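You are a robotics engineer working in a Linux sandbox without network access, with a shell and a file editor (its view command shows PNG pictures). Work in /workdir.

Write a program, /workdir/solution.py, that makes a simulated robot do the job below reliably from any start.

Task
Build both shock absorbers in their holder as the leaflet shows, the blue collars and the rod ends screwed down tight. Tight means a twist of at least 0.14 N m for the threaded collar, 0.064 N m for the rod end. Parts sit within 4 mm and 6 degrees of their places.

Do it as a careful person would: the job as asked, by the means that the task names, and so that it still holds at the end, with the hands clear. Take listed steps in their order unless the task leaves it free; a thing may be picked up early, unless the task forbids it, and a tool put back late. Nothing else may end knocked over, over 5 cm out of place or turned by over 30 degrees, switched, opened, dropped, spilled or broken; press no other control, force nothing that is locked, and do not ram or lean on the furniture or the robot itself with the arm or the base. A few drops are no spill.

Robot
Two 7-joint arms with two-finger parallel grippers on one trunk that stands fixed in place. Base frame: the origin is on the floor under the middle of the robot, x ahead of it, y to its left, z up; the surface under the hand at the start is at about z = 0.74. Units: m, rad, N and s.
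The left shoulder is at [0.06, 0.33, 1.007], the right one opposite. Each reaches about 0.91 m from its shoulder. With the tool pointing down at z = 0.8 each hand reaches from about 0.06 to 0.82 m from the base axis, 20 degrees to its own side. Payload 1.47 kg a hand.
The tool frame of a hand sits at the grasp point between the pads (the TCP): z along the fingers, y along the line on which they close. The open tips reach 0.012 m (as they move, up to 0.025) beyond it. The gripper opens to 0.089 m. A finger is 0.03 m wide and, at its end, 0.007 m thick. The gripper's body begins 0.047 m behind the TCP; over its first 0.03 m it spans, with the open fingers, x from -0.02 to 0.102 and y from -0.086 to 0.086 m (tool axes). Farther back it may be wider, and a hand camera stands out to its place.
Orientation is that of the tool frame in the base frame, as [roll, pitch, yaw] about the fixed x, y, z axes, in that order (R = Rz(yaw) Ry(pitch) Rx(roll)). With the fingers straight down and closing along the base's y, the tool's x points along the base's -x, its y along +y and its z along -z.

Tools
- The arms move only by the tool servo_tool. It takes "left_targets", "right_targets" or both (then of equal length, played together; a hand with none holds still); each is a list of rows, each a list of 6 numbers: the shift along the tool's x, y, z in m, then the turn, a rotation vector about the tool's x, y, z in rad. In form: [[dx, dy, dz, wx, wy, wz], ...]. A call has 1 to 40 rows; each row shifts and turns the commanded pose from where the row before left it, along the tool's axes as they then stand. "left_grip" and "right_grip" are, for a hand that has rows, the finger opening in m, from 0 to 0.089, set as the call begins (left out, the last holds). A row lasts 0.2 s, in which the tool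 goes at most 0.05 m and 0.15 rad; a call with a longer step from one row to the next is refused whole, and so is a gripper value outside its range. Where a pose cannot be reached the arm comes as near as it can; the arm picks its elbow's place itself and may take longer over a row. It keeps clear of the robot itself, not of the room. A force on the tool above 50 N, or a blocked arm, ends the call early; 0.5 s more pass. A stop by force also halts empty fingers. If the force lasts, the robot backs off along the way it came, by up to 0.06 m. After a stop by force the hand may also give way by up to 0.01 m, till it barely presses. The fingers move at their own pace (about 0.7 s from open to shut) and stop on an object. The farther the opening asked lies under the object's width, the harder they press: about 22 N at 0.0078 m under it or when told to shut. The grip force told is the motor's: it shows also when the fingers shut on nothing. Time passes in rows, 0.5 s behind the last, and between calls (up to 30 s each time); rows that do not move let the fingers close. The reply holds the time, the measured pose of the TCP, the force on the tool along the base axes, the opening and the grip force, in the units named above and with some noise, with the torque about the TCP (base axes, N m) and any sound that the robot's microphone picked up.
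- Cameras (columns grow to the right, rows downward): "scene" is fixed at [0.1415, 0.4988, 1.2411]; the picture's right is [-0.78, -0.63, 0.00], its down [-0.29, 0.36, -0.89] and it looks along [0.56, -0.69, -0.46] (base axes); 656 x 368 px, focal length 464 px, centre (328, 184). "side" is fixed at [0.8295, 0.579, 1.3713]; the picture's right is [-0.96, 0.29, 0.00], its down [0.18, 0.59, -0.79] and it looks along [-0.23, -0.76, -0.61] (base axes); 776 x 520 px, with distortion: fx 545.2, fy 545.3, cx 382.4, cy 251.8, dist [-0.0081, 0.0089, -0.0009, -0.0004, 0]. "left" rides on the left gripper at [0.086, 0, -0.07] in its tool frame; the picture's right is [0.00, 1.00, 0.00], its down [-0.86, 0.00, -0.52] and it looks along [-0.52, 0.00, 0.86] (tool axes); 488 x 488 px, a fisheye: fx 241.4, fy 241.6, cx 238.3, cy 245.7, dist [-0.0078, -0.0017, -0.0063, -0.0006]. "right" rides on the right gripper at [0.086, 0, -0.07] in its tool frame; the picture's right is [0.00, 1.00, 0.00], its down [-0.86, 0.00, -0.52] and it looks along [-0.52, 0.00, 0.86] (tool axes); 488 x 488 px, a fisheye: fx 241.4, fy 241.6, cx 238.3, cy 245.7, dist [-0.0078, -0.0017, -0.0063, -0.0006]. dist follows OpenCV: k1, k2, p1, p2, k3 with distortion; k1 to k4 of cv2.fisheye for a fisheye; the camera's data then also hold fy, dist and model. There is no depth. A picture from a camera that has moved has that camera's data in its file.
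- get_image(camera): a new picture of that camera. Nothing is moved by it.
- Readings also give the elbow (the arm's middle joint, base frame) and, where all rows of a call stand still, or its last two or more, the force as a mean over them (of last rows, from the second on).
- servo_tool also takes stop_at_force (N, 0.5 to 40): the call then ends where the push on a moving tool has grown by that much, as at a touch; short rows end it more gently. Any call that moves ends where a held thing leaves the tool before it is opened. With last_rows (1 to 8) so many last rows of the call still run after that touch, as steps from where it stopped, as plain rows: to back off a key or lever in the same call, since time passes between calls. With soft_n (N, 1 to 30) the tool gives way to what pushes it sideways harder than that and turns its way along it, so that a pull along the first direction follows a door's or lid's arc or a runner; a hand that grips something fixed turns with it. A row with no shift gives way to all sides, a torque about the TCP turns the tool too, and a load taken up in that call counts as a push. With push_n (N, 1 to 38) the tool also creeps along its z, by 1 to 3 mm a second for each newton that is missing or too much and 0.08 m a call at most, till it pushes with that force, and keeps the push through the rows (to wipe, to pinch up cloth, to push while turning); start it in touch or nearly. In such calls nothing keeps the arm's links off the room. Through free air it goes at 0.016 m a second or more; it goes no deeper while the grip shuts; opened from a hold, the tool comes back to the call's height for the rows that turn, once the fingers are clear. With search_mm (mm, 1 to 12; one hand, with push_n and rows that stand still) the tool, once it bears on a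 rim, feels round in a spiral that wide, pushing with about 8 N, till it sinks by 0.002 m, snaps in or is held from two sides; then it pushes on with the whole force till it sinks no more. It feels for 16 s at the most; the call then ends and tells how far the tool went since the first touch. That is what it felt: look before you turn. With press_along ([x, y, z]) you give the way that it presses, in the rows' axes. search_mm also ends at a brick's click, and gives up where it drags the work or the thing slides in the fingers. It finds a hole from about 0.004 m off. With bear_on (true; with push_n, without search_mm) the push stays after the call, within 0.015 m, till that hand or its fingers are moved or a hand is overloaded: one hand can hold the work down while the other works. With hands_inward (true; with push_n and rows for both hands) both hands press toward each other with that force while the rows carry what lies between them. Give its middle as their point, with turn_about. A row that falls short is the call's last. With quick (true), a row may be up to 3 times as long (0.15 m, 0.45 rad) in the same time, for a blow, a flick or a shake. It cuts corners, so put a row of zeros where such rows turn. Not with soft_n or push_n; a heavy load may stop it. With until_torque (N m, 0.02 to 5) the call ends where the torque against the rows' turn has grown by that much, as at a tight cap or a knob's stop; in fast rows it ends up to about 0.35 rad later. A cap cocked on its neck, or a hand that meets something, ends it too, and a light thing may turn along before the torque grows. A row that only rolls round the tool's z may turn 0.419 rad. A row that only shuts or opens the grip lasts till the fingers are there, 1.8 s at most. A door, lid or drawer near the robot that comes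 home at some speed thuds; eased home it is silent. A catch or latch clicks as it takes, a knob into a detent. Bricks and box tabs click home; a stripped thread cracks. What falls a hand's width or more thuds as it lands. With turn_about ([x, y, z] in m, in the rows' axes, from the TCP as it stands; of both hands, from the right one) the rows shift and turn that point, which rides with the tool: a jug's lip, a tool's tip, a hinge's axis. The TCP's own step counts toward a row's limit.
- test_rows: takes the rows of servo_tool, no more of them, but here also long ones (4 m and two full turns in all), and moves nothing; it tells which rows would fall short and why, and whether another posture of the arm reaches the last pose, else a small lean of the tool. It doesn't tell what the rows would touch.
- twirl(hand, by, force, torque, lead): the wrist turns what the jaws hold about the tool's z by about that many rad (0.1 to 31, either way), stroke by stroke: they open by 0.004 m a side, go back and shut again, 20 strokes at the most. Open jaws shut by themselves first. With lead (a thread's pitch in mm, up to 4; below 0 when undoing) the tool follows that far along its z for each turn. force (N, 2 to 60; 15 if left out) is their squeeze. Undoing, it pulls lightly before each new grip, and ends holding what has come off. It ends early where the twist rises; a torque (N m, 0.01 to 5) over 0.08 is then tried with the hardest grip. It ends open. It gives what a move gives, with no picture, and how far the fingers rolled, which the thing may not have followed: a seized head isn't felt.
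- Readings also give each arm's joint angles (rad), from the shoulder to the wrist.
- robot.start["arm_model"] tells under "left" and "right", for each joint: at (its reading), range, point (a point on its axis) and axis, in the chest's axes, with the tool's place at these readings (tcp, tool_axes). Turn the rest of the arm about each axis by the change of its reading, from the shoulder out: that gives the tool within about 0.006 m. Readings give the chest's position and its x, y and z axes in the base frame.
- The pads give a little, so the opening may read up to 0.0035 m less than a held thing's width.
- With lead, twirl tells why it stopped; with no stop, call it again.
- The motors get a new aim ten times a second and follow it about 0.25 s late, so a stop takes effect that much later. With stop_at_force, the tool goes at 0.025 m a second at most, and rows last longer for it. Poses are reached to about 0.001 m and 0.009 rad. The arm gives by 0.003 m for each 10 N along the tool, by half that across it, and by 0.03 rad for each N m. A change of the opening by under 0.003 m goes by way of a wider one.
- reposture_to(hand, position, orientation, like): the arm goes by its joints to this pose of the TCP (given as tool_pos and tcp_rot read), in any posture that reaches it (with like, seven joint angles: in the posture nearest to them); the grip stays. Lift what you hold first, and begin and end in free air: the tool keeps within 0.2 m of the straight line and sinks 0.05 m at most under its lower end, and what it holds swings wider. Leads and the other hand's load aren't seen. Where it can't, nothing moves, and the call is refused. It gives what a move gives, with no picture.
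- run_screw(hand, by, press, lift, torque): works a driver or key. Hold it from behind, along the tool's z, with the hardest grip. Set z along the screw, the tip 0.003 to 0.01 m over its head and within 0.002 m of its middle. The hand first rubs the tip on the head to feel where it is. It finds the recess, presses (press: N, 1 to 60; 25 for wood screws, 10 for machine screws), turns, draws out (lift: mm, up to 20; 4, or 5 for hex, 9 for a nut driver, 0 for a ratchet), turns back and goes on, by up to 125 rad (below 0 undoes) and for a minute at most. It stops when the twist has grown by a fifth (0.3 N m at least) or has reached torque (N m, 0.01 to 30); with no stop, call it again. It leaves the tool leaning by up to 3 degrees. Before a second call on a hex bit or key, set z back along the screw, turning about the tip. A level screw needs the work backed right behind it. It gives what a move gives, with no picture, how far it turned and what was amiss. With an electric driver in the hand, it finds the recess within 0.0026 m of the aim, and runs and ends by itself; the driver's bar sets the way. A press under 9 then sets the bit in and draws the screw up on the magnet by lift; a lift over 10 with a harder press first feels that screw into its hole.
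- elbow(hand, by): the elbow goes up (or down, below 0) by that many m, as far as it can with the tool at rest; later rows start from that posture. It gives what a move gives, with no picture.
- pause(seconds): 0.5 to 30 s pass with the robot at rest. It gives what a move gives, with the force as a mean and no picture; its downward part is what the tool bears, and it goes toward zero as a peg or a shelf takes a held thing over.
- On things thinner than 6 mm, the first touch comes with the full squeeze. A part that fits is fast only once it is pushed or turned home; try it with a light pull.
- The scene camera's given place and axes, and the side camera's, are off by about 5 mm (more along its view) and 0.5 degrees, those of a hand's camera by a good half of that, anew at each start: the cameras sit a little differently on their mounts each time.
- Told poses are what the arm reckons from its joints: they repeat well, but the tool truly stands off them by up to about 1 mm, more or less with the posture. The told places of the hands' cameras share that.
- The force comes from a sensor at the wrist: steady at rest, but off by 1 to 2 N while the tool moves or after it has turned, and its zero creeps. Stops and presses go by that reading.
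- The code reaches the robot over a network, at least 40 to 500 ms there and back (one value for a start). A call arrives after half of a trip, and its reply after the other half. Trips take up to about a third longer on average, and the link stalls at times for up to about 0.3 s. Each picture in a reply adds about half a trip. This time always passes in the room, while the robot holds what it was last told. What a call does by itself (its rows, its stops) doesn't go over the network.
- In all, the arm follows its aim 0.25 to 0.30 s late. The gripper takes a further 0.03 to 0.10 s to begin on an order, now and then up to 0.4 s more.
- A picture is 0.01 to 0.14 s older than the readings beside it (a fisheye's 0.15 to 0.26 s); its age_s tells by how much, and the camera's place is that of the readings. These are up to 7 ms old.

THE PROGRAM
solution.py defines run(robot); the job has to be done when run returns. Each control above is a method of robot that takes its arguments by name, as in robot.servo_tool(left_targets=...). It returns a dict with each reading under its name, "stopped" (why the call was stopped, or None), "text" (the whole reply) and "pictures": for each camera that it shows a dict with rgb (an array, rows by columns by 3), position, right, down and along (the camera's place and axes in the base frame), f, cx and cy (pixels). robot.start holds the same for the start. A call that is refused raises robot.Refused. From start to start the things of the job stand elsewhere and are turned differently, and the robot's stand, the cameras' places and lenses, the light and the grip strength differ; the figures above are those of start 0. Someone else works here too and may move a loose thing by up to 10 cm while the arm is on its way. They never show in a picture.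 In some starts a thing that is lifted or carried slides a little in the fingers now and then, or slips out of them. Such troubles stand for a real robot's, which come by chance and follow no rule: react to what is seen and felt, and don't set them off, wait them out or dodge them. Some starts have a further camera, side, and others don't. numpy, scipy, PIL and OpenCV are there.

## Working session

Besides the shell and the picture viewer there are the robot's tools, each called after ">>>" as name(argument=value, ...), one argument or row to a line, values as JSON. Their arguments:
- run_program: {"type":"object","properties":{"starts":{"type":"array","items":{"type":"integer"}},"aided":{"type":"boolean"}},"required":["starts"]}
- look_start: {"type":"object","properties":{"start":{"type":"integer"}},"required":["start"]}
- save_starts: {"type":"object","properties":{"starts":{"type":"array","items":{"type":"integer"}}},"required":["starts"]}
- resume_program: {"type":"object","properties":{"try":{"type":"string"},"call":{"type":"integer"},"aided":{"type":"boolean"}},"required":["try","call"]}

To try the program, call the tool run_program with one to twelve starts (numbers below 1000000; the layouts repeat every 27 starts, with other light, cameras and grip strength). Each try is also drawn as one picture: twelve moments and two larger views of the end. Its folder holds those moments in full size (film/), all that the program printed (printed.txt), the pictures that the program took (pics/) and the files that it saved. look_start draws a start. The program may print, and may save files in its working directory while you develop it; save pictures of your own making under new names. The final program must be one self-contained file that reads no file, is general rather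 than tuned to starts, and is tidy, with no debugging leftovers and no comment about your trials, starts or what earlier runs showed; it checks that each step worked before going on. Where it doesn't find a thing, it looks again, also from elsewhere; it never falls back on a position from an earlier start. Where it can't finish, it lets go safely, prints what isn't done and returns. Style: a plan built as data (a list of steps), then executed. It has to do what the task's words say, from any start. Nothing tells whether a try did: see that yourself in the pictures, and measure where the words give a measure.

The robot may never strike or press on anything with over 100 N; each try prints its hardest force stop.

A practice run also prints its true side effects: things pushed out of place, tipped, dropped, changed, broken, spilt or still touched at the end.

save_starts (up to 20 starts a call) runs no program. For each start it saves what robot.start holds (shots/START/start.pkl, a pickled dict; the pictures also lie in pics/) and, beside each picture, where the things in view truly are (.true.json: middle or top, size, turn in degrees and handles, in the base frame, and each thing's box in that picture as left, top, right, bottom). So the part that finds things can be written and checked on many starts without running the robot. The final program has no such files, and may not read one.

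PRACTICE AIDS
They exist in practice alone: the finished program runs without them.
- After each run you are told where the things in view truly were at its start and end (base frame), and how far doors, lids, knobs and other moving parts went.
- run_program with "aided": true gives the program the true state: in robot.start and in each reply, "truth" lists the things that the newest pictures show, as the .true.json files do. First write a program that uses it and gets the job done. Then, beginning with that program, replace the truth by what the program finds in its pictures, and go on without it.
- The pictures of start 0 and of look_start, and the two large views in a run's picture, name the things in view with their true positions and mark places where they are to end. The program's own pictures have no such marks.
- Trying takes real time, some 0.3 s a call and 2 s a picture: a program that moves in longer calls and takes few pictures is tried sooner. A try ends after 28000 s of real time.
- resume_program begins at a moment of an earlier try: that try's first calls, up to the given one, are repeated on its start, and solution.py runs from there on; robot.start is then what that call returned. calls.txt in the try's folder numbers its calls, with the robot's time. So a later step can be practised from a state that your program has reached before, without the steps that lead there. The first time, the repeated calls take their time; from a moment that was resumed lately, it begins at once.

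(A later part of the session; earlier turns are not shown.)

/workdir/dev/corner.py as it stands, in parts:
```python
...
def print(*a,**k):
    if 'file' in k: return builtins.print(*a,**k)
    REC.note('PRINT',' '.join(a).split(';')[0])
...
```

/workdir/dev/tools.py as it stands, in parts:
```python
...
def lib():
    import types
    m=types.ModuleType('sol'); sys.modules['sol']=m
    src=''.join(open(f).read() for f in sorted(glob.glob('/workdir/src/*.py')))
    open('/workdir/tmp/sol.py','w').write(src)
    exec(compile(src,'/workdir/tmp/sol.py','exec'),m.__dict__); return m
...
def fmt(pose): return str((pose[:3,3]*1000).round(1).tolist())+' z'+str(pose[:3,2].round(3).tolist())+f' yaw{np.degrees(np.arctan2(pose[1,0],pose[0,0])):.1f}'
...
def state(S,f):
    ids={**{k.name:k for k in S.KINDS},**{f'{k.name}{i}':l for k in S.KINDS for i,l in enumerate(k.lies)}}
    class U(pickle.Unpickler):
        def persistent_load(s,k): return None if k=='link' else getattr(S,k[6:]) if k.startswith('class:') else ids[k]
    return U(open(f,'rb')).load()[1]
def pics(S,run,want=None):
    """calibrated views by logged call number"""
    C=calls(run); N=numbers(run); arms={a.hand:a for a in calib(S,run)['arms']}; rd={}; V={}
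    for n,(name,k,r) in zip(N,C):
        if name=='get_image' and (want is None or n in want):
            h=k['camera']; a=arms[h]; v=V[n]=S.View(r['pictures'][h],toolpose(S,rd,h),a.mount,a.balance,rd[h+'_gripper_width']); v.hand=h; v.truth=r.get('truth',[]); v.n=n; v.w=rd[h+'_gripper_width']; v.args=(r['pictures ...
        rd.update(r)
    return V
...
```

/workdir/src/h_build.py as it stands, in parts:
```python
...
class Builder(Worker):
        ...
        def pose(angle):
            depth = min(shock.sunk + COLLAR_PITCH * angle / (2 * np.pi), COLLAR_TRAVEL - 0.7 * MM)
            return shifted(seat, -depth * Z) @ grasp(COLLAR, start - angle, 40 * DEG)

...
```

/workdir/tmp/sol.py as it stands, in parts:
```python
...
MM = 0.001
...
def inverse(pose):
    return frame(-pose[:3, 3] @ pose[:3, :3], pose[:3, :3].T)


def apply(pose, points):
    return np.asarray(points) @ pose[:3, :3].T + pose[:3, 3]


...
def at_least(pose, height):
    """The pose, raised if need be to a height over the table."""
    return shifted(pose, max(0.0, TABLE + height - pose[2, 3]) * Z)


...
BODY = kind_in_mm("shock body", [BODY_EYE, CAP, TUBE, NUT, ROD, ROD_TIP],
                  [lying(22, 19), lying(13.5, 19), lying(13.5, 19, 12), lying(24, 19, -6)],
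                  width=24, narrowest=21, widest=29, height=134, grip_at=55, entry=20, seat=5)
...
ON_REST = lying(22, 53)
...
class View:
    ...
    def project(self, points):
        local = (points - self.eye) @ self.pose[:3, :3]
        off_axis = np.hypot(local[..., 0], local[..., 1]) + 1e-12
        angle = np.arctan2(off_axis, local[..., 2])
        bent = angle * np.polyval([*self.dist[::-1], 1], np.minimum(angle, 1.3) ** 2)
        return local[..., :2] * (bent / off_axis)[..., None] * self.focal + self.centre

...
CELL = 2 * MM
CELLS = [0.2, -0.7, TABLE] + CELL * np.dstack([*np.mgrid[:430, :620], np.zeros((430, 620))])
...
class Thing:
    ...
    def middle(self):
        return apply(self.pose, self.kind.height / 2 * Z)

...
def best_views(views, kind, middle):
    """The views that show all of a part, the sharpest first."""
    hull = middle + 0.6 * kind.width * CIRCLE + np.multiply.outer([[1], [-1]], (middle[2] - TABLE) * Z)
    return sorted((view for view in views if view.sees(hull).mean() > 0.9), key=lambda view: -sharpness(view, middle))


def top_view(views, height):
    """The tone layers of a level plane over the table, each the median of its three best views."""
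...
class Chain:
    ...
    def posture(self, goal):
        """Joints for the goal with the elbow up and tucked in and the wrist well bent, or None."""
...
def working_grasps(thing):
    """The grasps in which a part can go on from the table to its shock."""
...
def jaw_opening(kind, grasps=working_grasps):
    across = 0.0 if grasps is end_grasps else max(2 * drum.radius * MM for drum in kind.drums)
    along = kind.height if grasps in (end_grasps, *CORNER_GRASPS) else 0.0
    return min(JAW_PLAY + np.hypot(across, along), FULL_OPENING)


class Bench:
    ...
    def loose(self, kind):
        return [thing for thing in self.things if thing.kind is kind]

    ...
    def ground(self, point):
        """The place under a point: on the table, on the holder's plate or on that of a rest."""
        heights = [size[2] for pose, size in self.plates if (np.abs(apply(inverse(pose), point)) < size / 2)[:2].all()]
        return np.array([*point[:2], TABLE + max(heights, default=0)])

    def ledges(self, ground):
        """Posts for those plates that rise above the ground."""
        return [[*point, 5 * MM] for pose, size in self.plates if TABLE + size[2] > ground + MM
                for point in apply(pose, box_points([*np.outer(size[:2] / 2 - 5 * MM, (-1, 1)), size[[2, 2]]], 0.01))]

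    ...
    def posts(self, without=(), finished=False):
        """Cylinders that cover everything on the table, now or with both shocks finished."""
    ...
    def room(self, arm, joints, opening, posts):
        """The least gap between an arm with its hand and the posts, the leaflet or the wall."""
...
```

>>> run_program(
  starts=[223,250,234,235,236,237,238,239,240,241],
)

```text
start 223: the program ran to its end; ended at 1467 s after 575 calls; force stops 1, the hardest at 50 N; side effects: none; picture: runs/044_start223/film.png
truly, at the start (base frame, m): shock body middle [0.683, 0.006, 0.762], turned -106.0 degrees; preload spacer middle [0.532, -0.199, 0.744], turned -126.0 degrees; bump stop middle [0.802, 0.178, 0.746], turned 154.0 degrees; coil spring middle [0.478, -0.123, 0.777], turned -53.0 degrees; spring cup middle [0.705, -0.167, 0.746], turned -99.0 degrees; shock body middle [0.567, -0.333, 0.762], turned -86.0 degrees; preload spacer middle [0.725, -0.072, 0.744], turned 38.0 degrees; bump stop middle [0.682, -0.348, 0.746], turned -137.0 degrees; coil spring middle [0.542, -0.089, 0.777], turned -135.0 degrees; spring cup middle [0.683, -0.231, 0.746], turned -161.0 degrees; threaded collar middle [0.54, 0.152, 0.744], turned 115.0 degrees; rod end middle [0.542, 0.071, 0.756], turned -40.0 degrees; threaded collar middle [0.751, -0.492, 0.744], turned -143.0 degrees; rod end middle [0.758, -0.125, 0.756], turned 153.0 degrees; shock rest middle [0.553, -0.334, 0.752], turned -86.0 degrees; peg block middle [0.74, -0.422, 0.746], turned -90.0 degrees
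truly, at the end (base frame, m): shock body middle [0.63, -0.118, 0.812], turned 85.0 degrees; preload spacer middle [0.63, -0.202, 0.784], turned -125.0 degrees; bump stop middle [0.63, -0.118, 0.839], turned 118.0 degrees; coil spring middle [0.63, -0.201, 0.826], turned 69.0 degrees; spring cup middle [0.63, -0.118, 0.865], turned -35.0 degrees; shock body middle [0.63, -0.202, 0.812], turned 88.0 degrees; preload spacer middle [0.63, -0.118, 0.784], turned 22.0 degrees; bump stop middle [0.63, -0.202, 0.839], turned 89.0 degrees; coil spring middle [0.629, -0.118, 0.826], turned -64.0 degrees; spring cup middle [0.63, -0.202, 0.865], turned -52.0 degrees; threaded collar middle [0.63, -0.118, 0.776], turned 157.0 degrees; rod end middle [0.63, -0.118, 0.888], turned -55.0 degrees; threaded collar middle [0.63, -0.202, 0.776], turned 49.0 degrees; rod end middle [0.63, -0.202, 0.888], turned 113.0 degrees; post collar middle [0.525, 0.305, 0.744], turned -90.0 degrees; shock rest middle [0.553, -0.335, 0.752], turned -85.0 degrees
fit the right bump stop: the bump stop sits badly in the fingers
fit the right spring cup: the spring cup sits badly in the fingers
start the right rod end: the rod end sits badly in the fingers
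Both shock absorbers are built.

start 250: the program ran to its end; ended at 1392 s after 587 calls; force stops 0; side effects: none; picture: runs/044_start250/film.png
truly, at the start (base frame, m): shock body middle [0.683, 0.006, 0.762], turned -106.0 degrees; preload spacer middle [0.532, -0.199, 0.744], turned -126.0 degrees; bump stop middle [0.802, 0.178, 0.746], turned 154.0 degrees; coil spring middle [0.478, -0.123, 0.777], turned -53.0 degrees; spring cup middle [0.705, -0.167, 0.746], turned -99.0 degrees; shock body middle [0.567, -0.333, 0.762], turned -86.0 degrees; preload spacer middle [0.725, -0.072, 0.744], turned 38.0 degrees; bump stop middle [0.682, -0.348, 0.746], turned -137.0 degrees; coil spring middle [0.542, -0.089, 0.777], turned -135.0 degrees; spring cup middle [0.683, -0.231, 0.746], turned -161.0 degrees; threaded collar middle [0.54, 0.152, 0.744], turned 115.0 degrees; rod end middle [0.542, 0.071, 0.756], turned -40.0 degrees; threaded collar middle [0.751, -0.492, 0.744], turned -143.0 degrees; rod end middle [0.758, -0.125, 0.756], turned 153.0 degrees; shock rest middle [0.553, -0.334, 0.752], turned -86.0 degrees; speed controller middle [0.58, 0.25, 0.75], turned -90.0 degrees
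truly, at the end (base frame, m): shock body middle [0.63, -0.118, 0.812], turned 87.0 degrees; preload spacer middle [0.63, -0.202, 0.784], turned -134.0 degrees; bump stop middle [0.63, -0.118, 0.839], turned 119.0 degrees; coil spring middle [0.63, -0.202, 0.826], turned 71.0 degrees; spring cup middle [0.63, -0.118, 0.865], turned -24.0 degrees; shock body middle [0.63, -0.202, 0.812], turned 87.0 degrees; preload spacer middle [0.631, -0.118, 0.784], turned -122.0 degrees; bump stop middle [0.63, -0.202, 0.839], turned 90.0 degrees; coil spring middle [0.63, -0.117, 0.826], turned -57.0 degrees; spring cup middle [0.63, -0.202, 0.865], turned 23.0 degrees; threaded collar middle [0.63, -0.118, 0.776], turned 154.0 degrees; rod end middle [0.63, -0.118, 0.888], turned -58.0 degrees; threaded collar middle [0.63, -0.202, 0.776], turned 35.0 degrees; rod end middle [0.63, -0.202, 0.888], turned 109.0 degrees; narrow foam wheel middle [0.565, 0.355, 0.765], turned 0.0 degrees; post collar middle [0.525, 0.305, 0.744], turned -90.0 degrees
fit the left preload spacer: the preload spacer is no longer where it was
Both shock absorbers are built.

start 234: the program ran to its end; ended at 1526 s after 534 calls; force stops 0; side effects: none; picture: runs/044_start234/film.png
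truly, at the start (base frame, m): shock body middle [0.645, 0.094, 0.762], turned -111.0 degrees; preload spacer middle [0.562, 0.288, 0.744], turned -143.0 degrees; bump stop middle [0.453, 0.029, 0.746], turned -100.0 degrees; coil spring middle [0.839, 0.29, 0.777], turned 30.0 degrees; spring cup middle [0.537, 0.142, 0.746], turned 45.0 degrees; shock body middle [0.549, -0.173, 0.762], turned -105.0 degrees; preload spacer middle [0.551, -0.062, 0.744], turned -22.0 degrees; bump stop middle [0.695, -0.179, 0.746], turned 174.0 degrees; coil spring middle [0.677, -0.133, 0.777], turned -50.0 degrees; spring cup middle [0.47, -0.063, 0.746], turned 139.0 degrees; threaded collar middle [0.651, 0.211, 0.744], turned -133.0 degrees; rod end middle [0.634, -0.064, 0.76], turned -18.0 degrees; threaded collar middle [0.668, -0.262, 0.744], turned 0.0 degrees; rod end middle [0.596, -0.278, 0.756], turned -135.0 degrees; shock rest middle [0.536, -0.169, 0.752], turned -105.0 degrees; shock rest middle [0.632, 0.099, 0.752], turned -111.0 degrees
truly, at the end (base frame, m): shock body middle [0.63, -0.018, 0.812], turned 86.0 degrees; preload spacer middle [0.63, -0.018, 0.784], turned -110.0 degrees; bump stop middle [0.63, -0.018, 0.839], turned -23.0 degrees; coil spring middle [0.631, -0.019, 0.826], turned -9.0 degrees; spring cup middle [0.63, -0.018, 0.865], turned 87.0 degrees; shock body middle [0.63, -0.102, 0.812], turned 87.0 degrees; preload spacer middle [0.63, -0.102, 0.784], turned -42.0 degrees; bump stop middle [0.63, -0.102, 0.839], turned 21.0 degrees; coil spring middle [0.63, -0.101, 0.826], turned -16.0 degrees; spring cup middle [0.63, -0.102, 0.865], turned -80.0 degrees; threaded collar middle [0.63, -0.018, 0.776], turned -135.0 degrees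; rod end middle [0.63, -0.018, 0.888], turned 72.0 degrees; threaded collar middle [0.63, -0.102, 0.776], turned -12.0 degrees; rod end middle [0.63, -0.102, 0.888], turned 120.0 degrees; post collar middle [0.525, 0.405, 0.744], turned -90.0 degrees; narrow foam wheel middle [0.565, 0.455, 0.765], turned 0.0 degrees
Both shock absorbers are built.

start 235: the program ran to its end; ended at 1459 s after 619 calls; force stops 2, the hardest at 50 N; side effects: none; picture: runs/044_start235/film.png
truly, at the start (base frame, m): shock body middle [0.656, 0.059, 0.762], turned -97.0 degrees; preload spacer middle [0.518, -0.079, 0.744], turned -54.0 degrees; bump stop middle [0.665, 0.239, 0.746], turned -100.0 degrees; coil spring middle [0.72, -0.145, 0.777], turned -83.0 degrees; spring cup middle [0.491, 0.261, 0.746], turned 121.0 degrees; shock body middle [0.62, -0.206, 0.762], turned -111.0 degrees; preload spacer middle [0.701, -0.047, 0.744], turned -164.0 degrees; bump stop middle [0.452, -0.075, 0.746], turned -68.0 degrees; coil spring middle [0.458, -0.311, 0.777], turned 53.0 degrees; spring cup middle [0.757, -0.236, 0.746], turned 49.0 degrees; threaded collar middle [0.584, 0.202, 0.744], turned 115.0 degrees; rod end middle [0.74, 0.011, 0.756], turned 166.0 degrees; threaded collar middle [0.445, -0.182, 0.744], turned 157.0 degrees; rod end middle [0.812, -0.307, 0.756], turned -176.0 degrees; shock rest middle [0.607, -0.201, 0.752], turned -111.0 degrees; peg block middle [0.74, -0.322, 0.746], turned -90.0 degrees
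truly, at the end (base frame, m): shock body middle [0.63, -0.018, 0.812], turned 88.0 degrees; preload spacer middle [0.63, -0.101, 0.784], turned 67.0 degrees; bump stop middle [0.63, -0.017, 0.839], turned -113.0 degrees; coil spring middle [0.631, -0.018, 0.826], turned -17.0 degrees; spring cup middle [0.63, -0.018, 0.865], turned 162.0 degrees; shock body middle [0.63, -0.102, 0.812], turned 87.0 degrees; preload spacer middle [0.63, -0.018, 0.784], turned 160.0 degrees; bump stop middle [0.63, -0.102, 0.839], turned -150.0 degrees; coil spring middle [0.63, -0.101, 0.826], turned -99.0 degrees; spring cup middle [0.63, -0.101, 0.865], turned -69.0 degrees; threaded collar middle [0.63, -0.018, 0.776], turned 152.0 degrees; rod end middle [0.63, -0.018, 0.888], turned -115.0 degrees; threaded collar middle [0.63, -0.102, 0.776], turned -69.0 degrees; rod end middle [0.63, -0.102, 0.888], turned 125.0 degrees; post collar middle [0.525, 0.405, 0.744], turned -90.0 degrees; narrow foam wheel middle [0.565, 0.455, 0.765], turned 0.0 degrees
fit the left preload spacer: the preload spacer is no longer where it was
start the right rod end: the right hand did not get there: stopped in row 1 (right hand): the arm was blocked; the commanded pose is now the measured one
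Both shock absorbers are built.

start 236: the program ran to its end; ended at 1417 s after 512 calls; force stops 0; side effects: none; picture: runs/044_start236/film.png
truly, at the start (base frame, m): shock body middle [0.71, 0.057, 0.762], turned -102.0 degrees; preload spacer middle [0.734, -0.005, 0.744], turned 178.0 degrees; bump stop middle [0.593, 0.151, 0.746], turned 106.0 degrees; coil spring middle [0.657, 0.133, 0.777], turned 97.0 degrees; spring cup middle [0.503, 0.231, 0.746], turned -145.0 degrees; shock body middle [0.614, -0.207, 0.762], turned -90.0 degrees; preload spacer middle [0.508, -0.019, 0.744], turned 175.0 degrees; bump stop middle [0.564, -0.381, 0.746], turned -23.0 degrees; coil spring middle [0.506, -0.373, 0.777], turned -16.0 degrees; spring cup middle [0.424, -0.146, 0.746], turned 116.0 degrees; threaded collar middle [0.518, 0.112, 0.744], turned 149.0 degrees; rod end middle [0.733, 0.275, 0.756], turned 100.0 degrees; threaded collar middle [0.726, -0.236, 0.744], turned -52.0 degrees; rod end middle [0.624, -0.293, 0.756], turned -141.0 degrees; speed controller middle [0.58, 0.35, 0.75], turned -90.0 degrees; post collar middle [0.525, 0.405, 0.744], turned -90.0 degrees
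truly, at the end (base frame, m): shock body middle [0.63, -0.018, 0.812], turned 85.0 degrees; preload spacer middle [0.63, -0.018, 0.784], turned 165.0 degrees; bump stop middle [0.63, -0.018, 0.839], turned 135.0 degrees; coil spring middle [0.631, -0.017, 0.826], turned 170.0 degrees; spring cup middle [0.63, -0.018, 0.865], turned 27.0 degrees; shock body middle [0.63, -0.102, 0.812], turned 87.0 degrees; preload spacer middle [0.63, -0.102, 0.784], turned -37.0 degrees; bump stop middle [0.63, -0.102, 0.839], turned 169.0 degrees; coil spring middle [0.63, -0.102, 0.826], turned -153.0 degrees; spring cup middle [0.63, -0.102, 0.865], turned -97.0 degrees; threaded collar middle [0.63, -0.018, 0.776], turned -154.0 degrees; rod end middle [0.63, -0.018, 0.888], turned -105.0 degrees; threaded collar middle [0.63, -0.102, 0.776], turned -36.0 degrees; rod end middle [0.63, -0.102, 0.888], turned 108.0 degrees; post collar middle [0.525, 0.405, 0.744], turned -90.0 degrees; narrow foam wheel middle [0.565, 0.455, 0.765], turned 0.0 degrees
Both shock absorbers are built.

start 237: the program ran to its end; ended at 1489 s after 553 calls; force stops 1, the hardest at 50 N; side effects: none; picture: runs/044_start237/film.png
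truly, at the start (base frame, m): shock body middle [0.632, 0.011, 0.762], turned -65.0 degrees; preload spacer middle [0.465, -0.024, 0.744], turned 119.0 degrees; bump stop middle [0.559, -0.065, 0.746], turned -32.0 degrees; coil spring middle [0.573, 0.214, 0.777], turned -142.0 degrees; spring cup middle [0.505, -0.118, 0.746], turned 118.0 degrees; shock body middle [0.643, -0.233, 0.762], turned -81.0 degrees; preload spacer middle [0.727, -0.115, 0.744], turned -41.0 degrees; bump stop middle [0.619, -0.467, 0.746], turned 2.0 degrees; coil spring middle [0.711, -0.175, 0.777], turned 178.0 degrees; spring cup middle [0.534, -0.267, 0.746], turned 84.0 degrees; threaded collar middle [0.735, -0.023, 0.744], turned 92.0 degrees; rod end middle [0.643, -0.125, 0.76], turned 142.0 degrees; threaded collar middle [0.54, -0.444, 0.744], turned 27.0 degrees; rod end middle [0.642, -0.396, 0.756], turned 68.0 degrees; shock rest middle [0.62, 0.005, 0.752], turned -65.0 degrees; speed controller middle [0.58, 0.3, 0.75], turned -90.0 degrees
truly, at the end (base frame, m): shock body middle [0.63, -0.068, 0.812], turned 85.0 degrees; preload spacer middle [0.63, -0.068, 0.784], turned 161.0 degrees; bump stop middle [0.63, -0.068, 0.839], turned -139.0 degrees; coil spring middle [0.63, -0.067, 0.826], turned -121.0 degrees; spring cup middle [0.63, -0.068, 0.865], turned 148.0 degrees; shock body middle [0.63, -0.152, 0.812], turned 88.0 degrees; preload spacer middle [0.63, -0.152, 0.784], turned -58.0 degrees; bump stop middle [0.63, -0.152, 0.839], turned 173.0 degrees; coil spring middle [0.63, -0.152, 0.826], turned 4.0 degrees; spring cup middle [0.63, -0.152, 0.865], turned -86.0 degrees; threaded collar middle [0.63, -0.068, 0.776], turned 80.0 degrees; rod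 end middle [0.63, -0.068, 0.888], turned 131.0 degrees; threaded collar middle [0.63, -0.152, 0.776], turned -117.0 degrees; rod end middle [0.63, -0.152, 0.888], turned -72.0 degrees; speed controller middle [0.58, 0.3, 0.75], turned -90.0 degrees; shock rest middle [0.63, -0.234, 0.752], turned -82.0 degrees
fit the left preload spacer: the preload spacer is no longer where it was
Both shock absorbers are built.

start 238: the program ran to its end; ended at 1663 s after 648 calls; force stops 3, the hardest at 50 N; side effects: none; picture: runs/044_start238/film.png
truly, at the start (base frame, m): shock body middle [0.635, 0.116, 0.762], turned -70.0 degrees; preload spacer middle [0.56, 0.019, 0.744], turned 164.0 degrees; bump stop middle [0.613, 0.186, 0.746], turned 91.0 degrees; coil spring middle [0.756, 0.069, 0.777], turned 135.0 degrees; spring cup middle [0.666, 0.237, 0.746], turned 36.0 degrees; shock body middle [0.686, -0.189, 0.762], turned -97.0 degrees; preload spacer middle [0.678, 0.019, 0.744], turned -168.0 degrees; bump stop middle [0.593, -0.276, 0.746], turned 156.0 degrees; coil spring middle [0.75, 0.01, 0.777], turned -55.0 degrees; spring cup middle [0.435, -0.29, 0.746], turned 78.0 degrees; threaded collar middle [0.432, 0.012, 0.744], turned 92.0 degrees; rod end middle [0.456, 0.151, 0.756], turned 104.0 degrees; threaded collar middle [0.511, -0.055, 0.744], turned 53.0 degrees; rod end middle [0.711, -0.108, 0.756], turned -47.0 degrees; shock rest middle [0.622, 0.111, 0.752], turned -70.0 degrees; speed controller middle [0.58, 0.35, 0.75], turned -90.0 degrees
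truly, at the end (base frame, m): shock body middle [0.63, -0.018, 0.812], turned 89.0 degrees; preload spacer middle [0.63, -0.102, 0.784], turned 137.0 degrees; bump stop middle [0.63, -0.018, 0.839], turned 107.0 degrees; coil spring middle [0.631, -0.018, 0.826], turned 106.0 degrees; spring cup middle [0.631, -0.018, 0.865], turned 44.0 degrees; shock body middle [0.63, -0.102, 0.812], turned 86.0 degrees; preload spacer middle [0.631, -0.018, 0.784], turned -106.0 degrees; bump stop middle [0.63, -0.102, 0.839], turned -23.0 degrees; coil spring middle [0.629, -0.102, 0.826], turned -119.0 degrees; spring cup middle [0.63, -0.102, 0.865], turned -74.0 degrees; threaded collar middle [0.63, -0.018, 0.776], turned 173.0 degrees; rod end middle [0.63, -0.018, 0.888], turned 130.0 degrees; threaded collar middle [0.63, -0.102, 0.776], turned -175.0 degrees; rod end middle [0.63, -0.102, 0.888], turned -58.0 degrees; post collar middle [0.525, 0.405, 0.744], turned -90.0 degrees; speed controller middle [0.58, 0.35, 0.75], turned -90.0 degrees
fit the right coil spring: the coil spring has slipped out of the left hand
fit the right coil spring: the coil spring is no longer where it was
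fit the right coil spring: the coil spring has slipped out of the right hand
Both shock absorbers are built.

start 239: the program ran to its end; ended at 1586 s after 631 calls; force stops 0; side effects: none; picture: runs/044_start239/film.png
truly, at the start (base frame, m): shock body middle [0.51, -0.042, 0.762], turned -111.0 degrees; preload spacer middle [0.635, 0.272, 0.744], turned 157.0 degrees; bump stop middle [0.648, 0.12, 0.746], turned 76.0 degrees; coil spring middle [0.748, 0.002, 0.777], turned 25.0 degrees; spring cup middle [0.696, 0.094, 0.746], turned -1.0 degrees; shock body middle [0.594, -0.228, 0.762], turned -77.0 degrees; preload spacer middle [0.453, -0.31, 0.744], turned 73.0 degrees; bump stop middle [0.694, -0.409, 0.746], turned 115.0 degrees; coil spring middle [0.538, -0.364, 0.777], turned -95.0 degrees; spring cup middle [0.75, -0.177, 0.746], turned -98.0 degrees; threaded collar middle [0.598, 0.148, 0.744], turned -16.0 degrees; rod end middle [0.672, 0.164, 0.756], turned -133.0 degrees; threaded collar middle [0.718, -0.115, 0.744], turned -73.0 degrees; rod end middle [0.664, -0.355, 0.756], turned -107.0 degrees; shock rest middle [0.497, -0.037, 0.752], turned -111.0 degrees; shock rest middle [0.581, -0.231, 0.752], turned -77.0 degrees
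truly, at the end (base frame, m): shock body middle [0.63, -0.018, 0.812], turned 88.0 degrees; preload spacer middle [0.63, -0.018, 0.784], turned 160.0 degrees; bump stop middle [0.63, -0.018, 0.839], turned -102.0 degrees; coil spring middle [0.63, -0.019, 0.826], turned 77.0 degrees; spring cup middle [0.63, -0.018, 0.865], turned -36.0 degrees; shock body middle [0.63, -0.102, 0.812], turned 85.0 degrees; preload spacer middle [0.63, -0.102, 0.784], turned -89.0 degrees; bump stop middle [0.63, -0.102, 0.839], turned -93.0 degrees; coil spring middle [0.63, -0.103, 0.826], turned 115.0 degrees; spring cup middle [0.63, -0.102, 0.865], turned 149.0 degrees; threaded collar middle [0.63, -0.018, 0.776], turned 13.0 degrees; rod end middle [0.63, -0.018, 0.888], turned 70.0 degrees; threaded collar middle [0.63, -0.102, 0.776], turned -89.0 degrees; rod end middle [0.63, -0.102, 0.888], turned 114.0 degrees; post collar middle [0.525, 0.405, 0.744], turned -90.0 degrees; speed controller middle [0.58, 0.35, 0.75], turned -90.0 degrees
fit the left bump stop: the bump stop sits badly in the fingers
start the right rod end: the rod end sits badly in the fingers
Both shock absorbers are built.

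start 240: the program ran to its end; ended at 1333 s after 541 calls; force stops 2, the hardest at 50 N; side effects: none; picture: runs/044_start240/film.png
truly, at the start (base frame, m): shock body middle [0.597, 0.06, 0.762], turned -61.0 degrees; preload spacer middle [0.656, 0.177, 0.744], turned -76.0 degrees; bump stop middle [0.378, 0.184, 0.746], turned 32.0 degrees; coil spring middle [0.568, 0.185, 0.777], turned -49.0 degrees; spring cup middle [0.604, 0.274, 0.746], turned -135.0 degrees; shock body middle [0.668, -0.191, 0.762], turned -83.0 degrees; preload spacer middle [0.566, -0.277, 0.744], turned 29.0 degrees; bump stop middle [0.483, -0.103, 0.746], turned -14.0 degrees; coil spring middle [0.486, -0.283, 0.777], turned 85.0 degrees; spring cup middle [0.546, -0.03, 0.746], turned -113.0 degrees; threaded collar middle [0.723, -0.01, 0.744], turned 19.0 degrees; rod end middle [0.813, 0.274, 0.756], turned -173.0 degrees; threaded collar middle [0.804, -0.363, 0.744], turned 170.0 degrees; rod end middle [0.748, -0.115, 0.756], turned 89.0 degrees; shock rest middle [0.585, 0.053, 0.752], turned -61.0 degrees; speed controller middle [0.58, 0.35, 0.75], turned -90.0 degrees
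truly, at the end (base frame, m): shock body middle [0.63, -0.018, 0.812], turned 86.0 degrees; preload spacer middle [0.63, -0.018, 0.784], turned -61.0 degrees; bump stop middle [0.63, -0.018, 0.839], turned 89.0 degrees; coil spring middle [0.63, -0.017, 0.826], turned -20.0 degrees; spring cup middle [0.63, -0.018, 0.865], turned -122.0 degrees; shock body middle [0.63, -0.102, 0.812], turned 87.0 degrees; preload spacer middle [0.63, -0.102, 0.784], turned -10.0 degrees; bump stop middle [0.63, -0.102, 0.839], turned -147.0 degrees; coil spring middle [0.631, -0.102, 0.826], turned -65.0 degrees; spring cup middle [0.631, -0.102, 0.865], turned 118.0 degrees; threaded collar middle [0.63, -0.018, 0.776], turned 24.0 degrees; rod end middle [0.63, -0.018, 0.888], turned 66.0 degrees; threaded collar middle [0.63, -0.102, 0.776], turned -124.0 degrees; rod end middle [0.63, -0.102, 0.888], turned 120.0 degrees; post collar middle [0.525, 0.405, 0.744], turned -90.0 degrees; narrow foam wheel middle [0.565, 0.455, 0.765], turned 0.0 degrees
fit the right bump stop: the bump stop is no longer where it was
Both shock absorbers are built.

start 241: the program ran to its end; ended at 573 s after 258 calls; force stops 0; side effects: none; picture: runs/044_start241/film.png
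truly, at the start (base frame, m): shock body middle [0.663, 0.122, 0.762], turned -75.0 degrees; preload spacer middle [0.654, 0.225, 0.744], turned -82.0 degrees; bump stop middle [0.697, 0.281, 0.746], turned -164.0 degrees; coil spring middle [0.676, -0.13, 0.777], turned 131.0 degrees; spring cup middle [0.477, 0.192, 0.746], turned -2.0 degrees; shock body middle [0.525, -0.177, 0.762], turned -94.0 degrees; preload spacer middle [0.563, -0.369, 0.744], turned 60.0 degrees; bump stop middle [0.793, -0.36, 0.746], turned 131.0 degrees; coil spring middle [0.549, 0.017, 0.777], turned -142.0 degrees; spring cup middle [0.51, -0.281, 0.746], turned 110.0 degrees; threaded collar middle [0.499, -0.076, 0.744], turned 147.0 degrees; rod end middle [0.564, 0.126, 0.756], turned -177.0 degrees; threaded collar middle [0.662, -0.221, 0.744], turned -95.0 degrees; rod end middle [0.685, -0.273, 0.756], turned -167.0 degrees; shock rest middle [0.65, 0.118, 0.752], turned -75.0 degrees; shock rest middle [0.512, -0.176, 0.752], turned -94.0 degrees
truly, at the end (base frame, m): shock body middle [0.663, 0.122, 0.762], turned -75.0 degrees; preload spacer middle [0.654, 0.225, 0.744], turned -82.0 degrees; bump stop middle [0.697, 0.281, 0.746], turned -164.0 degrees; coil spring middle [0.41, -0.34, 0.777], turned -49.0 degrees; spring cup middle [0.477, 0.192, 0.746], turned -2.0 degrees; shock body middle [0.525, -0.177, 0.762], turned -94.0 degrees; preload spacer middle [0.563, -0.369, 0.744], turned 60.0 degrees; bump stop middle [0.793, -0.36, 0.746], turned 131.0 degrees; coil spring middle [0.448, 0.02, 0.777], turned 38.0 degrees; spring cup middle [0.51, -0.281, 0.746], turned 110.0 degrees; threaded collar middle [0.499, -0.076, 0.744], turned 147.0 degrees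; rod end middle [0.564, 0.126, 0.756], turned -177.0 degrees; threaded collar middle [0.662, -0.221, 0.744], turned -95.0 degrees; rod end middle [0.685, -0.273, 0.756], turned -167.0 degrees; post collar middle [0.525, 0.405, 0.744], turned -90.0 degrees; narrow foam wheel middle [0.565, 0.455, 0.765], turned 0.0 degrees
stand the right body: the shock body lies where there is no room to grip it
stand the right body: the shock body lies where there is no room to grip it
stand the right body: the shock body lies where there is no room to grip it
stand the right body: the shock body lies where there is no room to grip it
stand the right body: the shock body lies where there is no room to grip it
stand the right body: the shock body lies where there is no room to grip it
stand the right body: the shock body lies where there is no room to grip it
stand the right body: the shock body lies where there is no room to grip it
stand the right body: the shock body lies where there is no room to grip it
stand the right body: the shock body lies where there is no room to grip it
stand the right body: the shock body lies where there is no room to grip it
stand the right body: the shock body lies where there is no room to grip it
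Not done: stand the right body; stand the left body; fit the left collar; tighten the left collar; fit the right collar; tighten the right collar; fit the left preload spacer; fit the right preload spacer; fit the left bump stop; fit the right bump stop; fit the left coil spring; fit the right coil spring; fit the left spring cup; fit the right spring cup; start the left rod end; tighten the left rod end; start the right rod end; tighten the right rod end; take the hands away
```

```bash
cd /workdir; grep -n "^#" runs/044_start241/calls.log | grep -v "# fit\|REFUSED" | cut -c1-150 | head -32; ls runs/044_start241/*.pkl; cat > tmp/t.py <<'EOF'
from tools import *
import re
S=lib(); globals().update({k:v for k,v in vars(S).items() if not k.startswith('__')})
fs=sorted(glob.glob('/workdir/runs/044_start241/state*.pkl'),key=lambda f:int(re.findall(r'\d+',f)[-1]))
for f in fs[1:3]:
    st=state(S,f); b=st['bench']; arm=st['arms'][1]
    t=min(b.loose(BODY),key=lambda t:t.middle[1]); posts=np.vstack([b.posts([t]),*b.ledges(b.ground(t.middle)[2])])
    print(f,fmt(t.pose),b.ground(t.middle))
    for g in working_grasps(t):
        p=t.pose@g
        for a in st['arms']:
            lo=a.chain.posture(p); hi=a.chain.posture(at_least(p,0.185))
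            print(a.hand,fmt(p),None if lo is None else (lo.round(2),round(b.room(a,lo,jaw_opening(BODY),posts),4)),None if hi is None else hi.round(2))
EOF
./py tmp/t.py
```

```text
1:# ===== look over the bench (after call 0)
44:# holder [630.1, -59.9, 740.1] z[0.0, 0.0, 1.0] yaw0.0 leaflet [159.3, 47.3, 0.0] z[0.0, 0.0, 1.0] yaw0.5
45:# shock body [459.3, -173.5, 762.0] z[0.999, -0.052, 0.0] yaw0.0 0.77
46:# shock body [599.3, 104.9, 762.0] z[0.966, 0.259, 0.0] yaw0.0 0.72
47:# coil spring [548.7, 16.5, 740.0] z[0.0, 0.0, 1.0] yaw0.0 0.91
48:# coil spring [676.3, -129.7, 740.0] z[0.0, 0.0, 1.0] yaw0.0 0.91
49:# threaded collar [498.5, -76.7, 740.0] z[0.0, 0.0, 1.0] yaw0.0 0.78
50:# threaded collar [663.1, -221.1, 740.0] z[0.0, 0.0, 1.0] yaw0.0 0.75
51:# preload spacer [563.4, -369.2, 740.0] z[0.0, 0.0, 1.0] yaw0.0 0.77
52:# preload spacer [653.7, 225.3, 740.0] z[0.0, 0.0, 1.0] yaw0.0 0.59
53:# bump stop [793.6, -360.4, 740.0] z[0.0, 0.0, 1.0] yaw0.0 0.76
54:# bump stop [697.3, 281.3, 740.0] z[0.0, 0.0, 1.0] yaw0.0 0.64
55:# spring cup [509.5, -281.1, 740.0] z[0.0, 0.0, 1.0] yaw0.0 0.84
56:# spring cup [475.8, 191.4, 740.0] z[0.0, 0.0, 1.0] yaw0.0 0.75
57:# rod end [564.1, 125.1, 740.0] z[0.0, 0.0, 1.0] yaw81.0 0.76
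58:# rod end [685.6, -274.0, 740.0] z[0.0, 0.0, 1.0] yaw91.5 0.75
59:# ===== make room (after call 41)
64:# sight coil spring True [547.6, 16.9, 740.0] z[0.0, 0.0, 1.0] yaw0.0 no truth
79:# sight coil spring True [676.1, -130.4, 740.0] z[0.0, 0.0, 1.0] yaw0.0 no truth
88:# ===== stand the right body (after call 65)
89:# PRINT stand the right body: the shock body lies where there is no room to grip it
107:# identify shock body 0.75
109:# identify shock body 0.68
111:# identify shock body 0.54
112:# PRINT stand the right body: the shock body lies where there is no room to grip it
132:# identify shock body 0.76
133:# identify shock body 0.33
134:# identify shock body 0.33
135:# PRINT stand the right body: the shock body lies where there is no room to grip it
156:# identify shock body 0.78
157:# identify shock body 0.52
159:# identify shock body 0.68
runs/044_start241/calls.pkl
runs/044_start241/state0.pkl
runs/044_start241/state256.pkl
runs/044_start241/state257.pkl
runs/044_start241/state41.pkl
runs/044_start241/state65.pkl
/workdir/runs/044_start241/state41.pkl [459.3, -173.5, 762.0] z[0.999, -0.052, 0.0] yaw0.0 [ 0.52620638 -0.17695651  0.743     ]
left [469.3, -174.0, 777.5] z[0.0, 0.0, -1.0] yaw-3.0 (array([ 0.89,  0.83, -0.  ,  1.38,  0.  ,  0.93,  0.84]), np.float64(-0.0026)) [0.89 0.67 0.   1.21 0.   1.26 0.84]
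right [469.3, -174.0, 777.5] z[0.0, 0.0, -1.0] yaw-3.0 (array([ 0.36,  0.24, -0.  ,  2.37, -0.  ,  0.54,  0.42]), np.float64(-0.0026)) [ 0.36 -0.06 -0.    2.23 -0.    0.97  0.42]
left [466.0, -173.8, 776.0] z[0.139, -0.007, -0.99] yaw-3.0 (array([ 0.94,  0.76, -0.02,  1.53, -0.13,  0.76,  0.96]), np.float64(-0.0027)) [ 0.94  0.57 -0.01  1.4  -0.11  1.08  0.92]
right [466.0, -173.8, 776.0] z[0.139, -0.007, -0.99] yaw-3.0 (array([ 0.4 ,  0.19, -0.03,  2.49, -0.16,  0.33,  0.57]), np.float64(-0.0027)) [ 0.4  -0.15 -0.01  2.37 -0.08  0.8   0.5 ]
left [463.0, -173.6, 774.0] z[0.275, -0.014, -0.961] yaw-3.0 (array([ 1.  ,  0.72, -0.07,  1.64, -0.3 ,  0.62,  1.13]), np.float64(-0.0028)) [ 0.99  0.5  -0.04  1.54 -0.25  0.94  1.04]
right [463.0, -173.6, 774.0] z[0.275, -0.014, -0.961] yaw-3.0 None [ 0.44 -0.23 -0.02  2.49 -0.22  0.64  0.62]
left [458.8, -173.4, 769.6] z[0.499, -0.026, -0.866] yaw-3.0 (array([ 1.08,  0.7 , -0.12,  1.75, -0.77,  0.5 ,  1.59]), np.float64(-0.0029)) [ 1.08  0.43 -0.08  1.72 -0.58  0.76  1.34]
right [458.8, -173.4, 769.6] z[0.499, -0.026, -0.866] yaw-3.0 None [ 0.53 -0.32 -0.12  2.66 -0.7   0.41  1.04]
/workdir/runs/044_start241/state65.pkl [459.3, -173.5, 762.0] z[0.999, -0.052, 0.0] yaw0.0 [ 0.52620638 -0.17695651  0.743     ]
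left [469.3, -174.0, 777.5] z[0.0, 0.0, -1.0] yaw-3.0 (array([ 0.89,  0.83, -0.  ,  1.38,  0.  ,  0.93,  0.84]), np.float64(-0.0026)) [0.89 0.67 0.   1.21 0.   1.26 0.84]
right [469.3, -174.0, 777.5] z[0.0, 0.0, -1.0] yaw-3.0 (array([ 0.36,  0.24, -0.  ,  2.37, -0.  ,  0.54,  0.42]), np.float64(-0.0026)) [ 0.36 -0.06 -0.    2.23 -0.    0.97  0.42]
left [466.0, -173.8, 776.0] z[0.139, -0.007, -0.99] yaw-3.0 (array([ 0.94,  0.76, -0.02,  1.53, -0.13,  0.76,  0.96]), np.float64(-0.0027)) [ 0.94  0.57 -0.01  1.4  -0.11  1.08  0.92]
right [466.0, -173.8, 776.0] z[0.139, -0.007, -0.99] yaw-3.0 (array([ 0.4 ,  0.19, -0.03,  2.49, -0.16,  0.33,  0.57]), np.float64(-0.0027)) [ 0.4  -0.15 -0.01  2.37 -0.08  0.8   0.5 ]
left [463.0, -173.6, 774.0] z[0.275, -0.014, -0.961] yaw-3.0 (array([ 1.  ,  0.72, -0.07,  1.64, -0.3 ,  0.62,  1.13]), np.float64(-0.0028)) [ 0.99  0.5  -0.04  1.54 -0.25  0.94  1.04]
right [463.0, -173.6, 774.0] z[0.275, -0.014, -0.961] yaw-3.0 None [ 0.44 -0.23 -0.02  2.49 -0.22  0.64  0.62]
left [458.8, -173.4, 769.6] z[0.499, -0.026, -0.866] yaw-3.0 (array([ 1.08,  0.7 , -0.12,  1.75, -0.77,  0.5 ,  1.59]), np.float64(-0.0029)) [ 1.08  0.43 -0.08  1.72 -0.58  0.76  1.34]
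right [458.8, -173.4, 769.6] z[0.499, -0.026, -0.866] yaw-3.0 None [ 0.53 -0.32 -0.12  2.66 -0.7   0.41  1.04]
```

```bash
cd /workdir; cat > tmp/t.py <<'EOF'
from tools import *
S=lib(); globals().update({k:v for k,v in vars(S).items() if not k.startswith('__')})
st=state(S,'/workdir/runs/044_start241/state41.pkl'); b=st['bench']
t=min(b.loose(BODY),key=lambda t:t.middle[1]); rest=t.pose@inverse(ON_REST)
C=np.array(b.clutter); L=apply(inverse(rest),C[:,:3])/MM; k=(np.hypot(*L[:,:2].T)<100)&(C[:,3]>3.9*MM)
print(L[k,:2].round().tolist())
V=list(pics(S,'044_start241',set(range(1,42))).values())[1:]; lay=top_view(V,0.01)
W=best_views(V,BODY,t.middle)[:3]
i,j=np.int32((rest[:2,3]-CELLS[0,0,:2])/CELL); sl=np.s_[i-45:i+45,j-45:j+45]
P=cv2.resize(CELLS[sl],(270,270))+0.01*Z
ims=[np.uint8(np.clip(cv2.remap(v.rgb,np.float32(v.project(P)),None,1),0,255)) for v in W]
ims.append(cv2.resize(np.uint8(255*np.dstack([lay['metal'][sl]>0.6,lay['dark'][sl]>0.6,lay['blue'][sl]>0.6])),(270,270),interpolation=0))
cv2.imwrite('/workdir/tmp/a.png',np.hstack(ims)[...,::-1])
EOF
./py tmp/t.py
```

```text
[[-29.0, -21.0], [-29.0, -15.0]]
```

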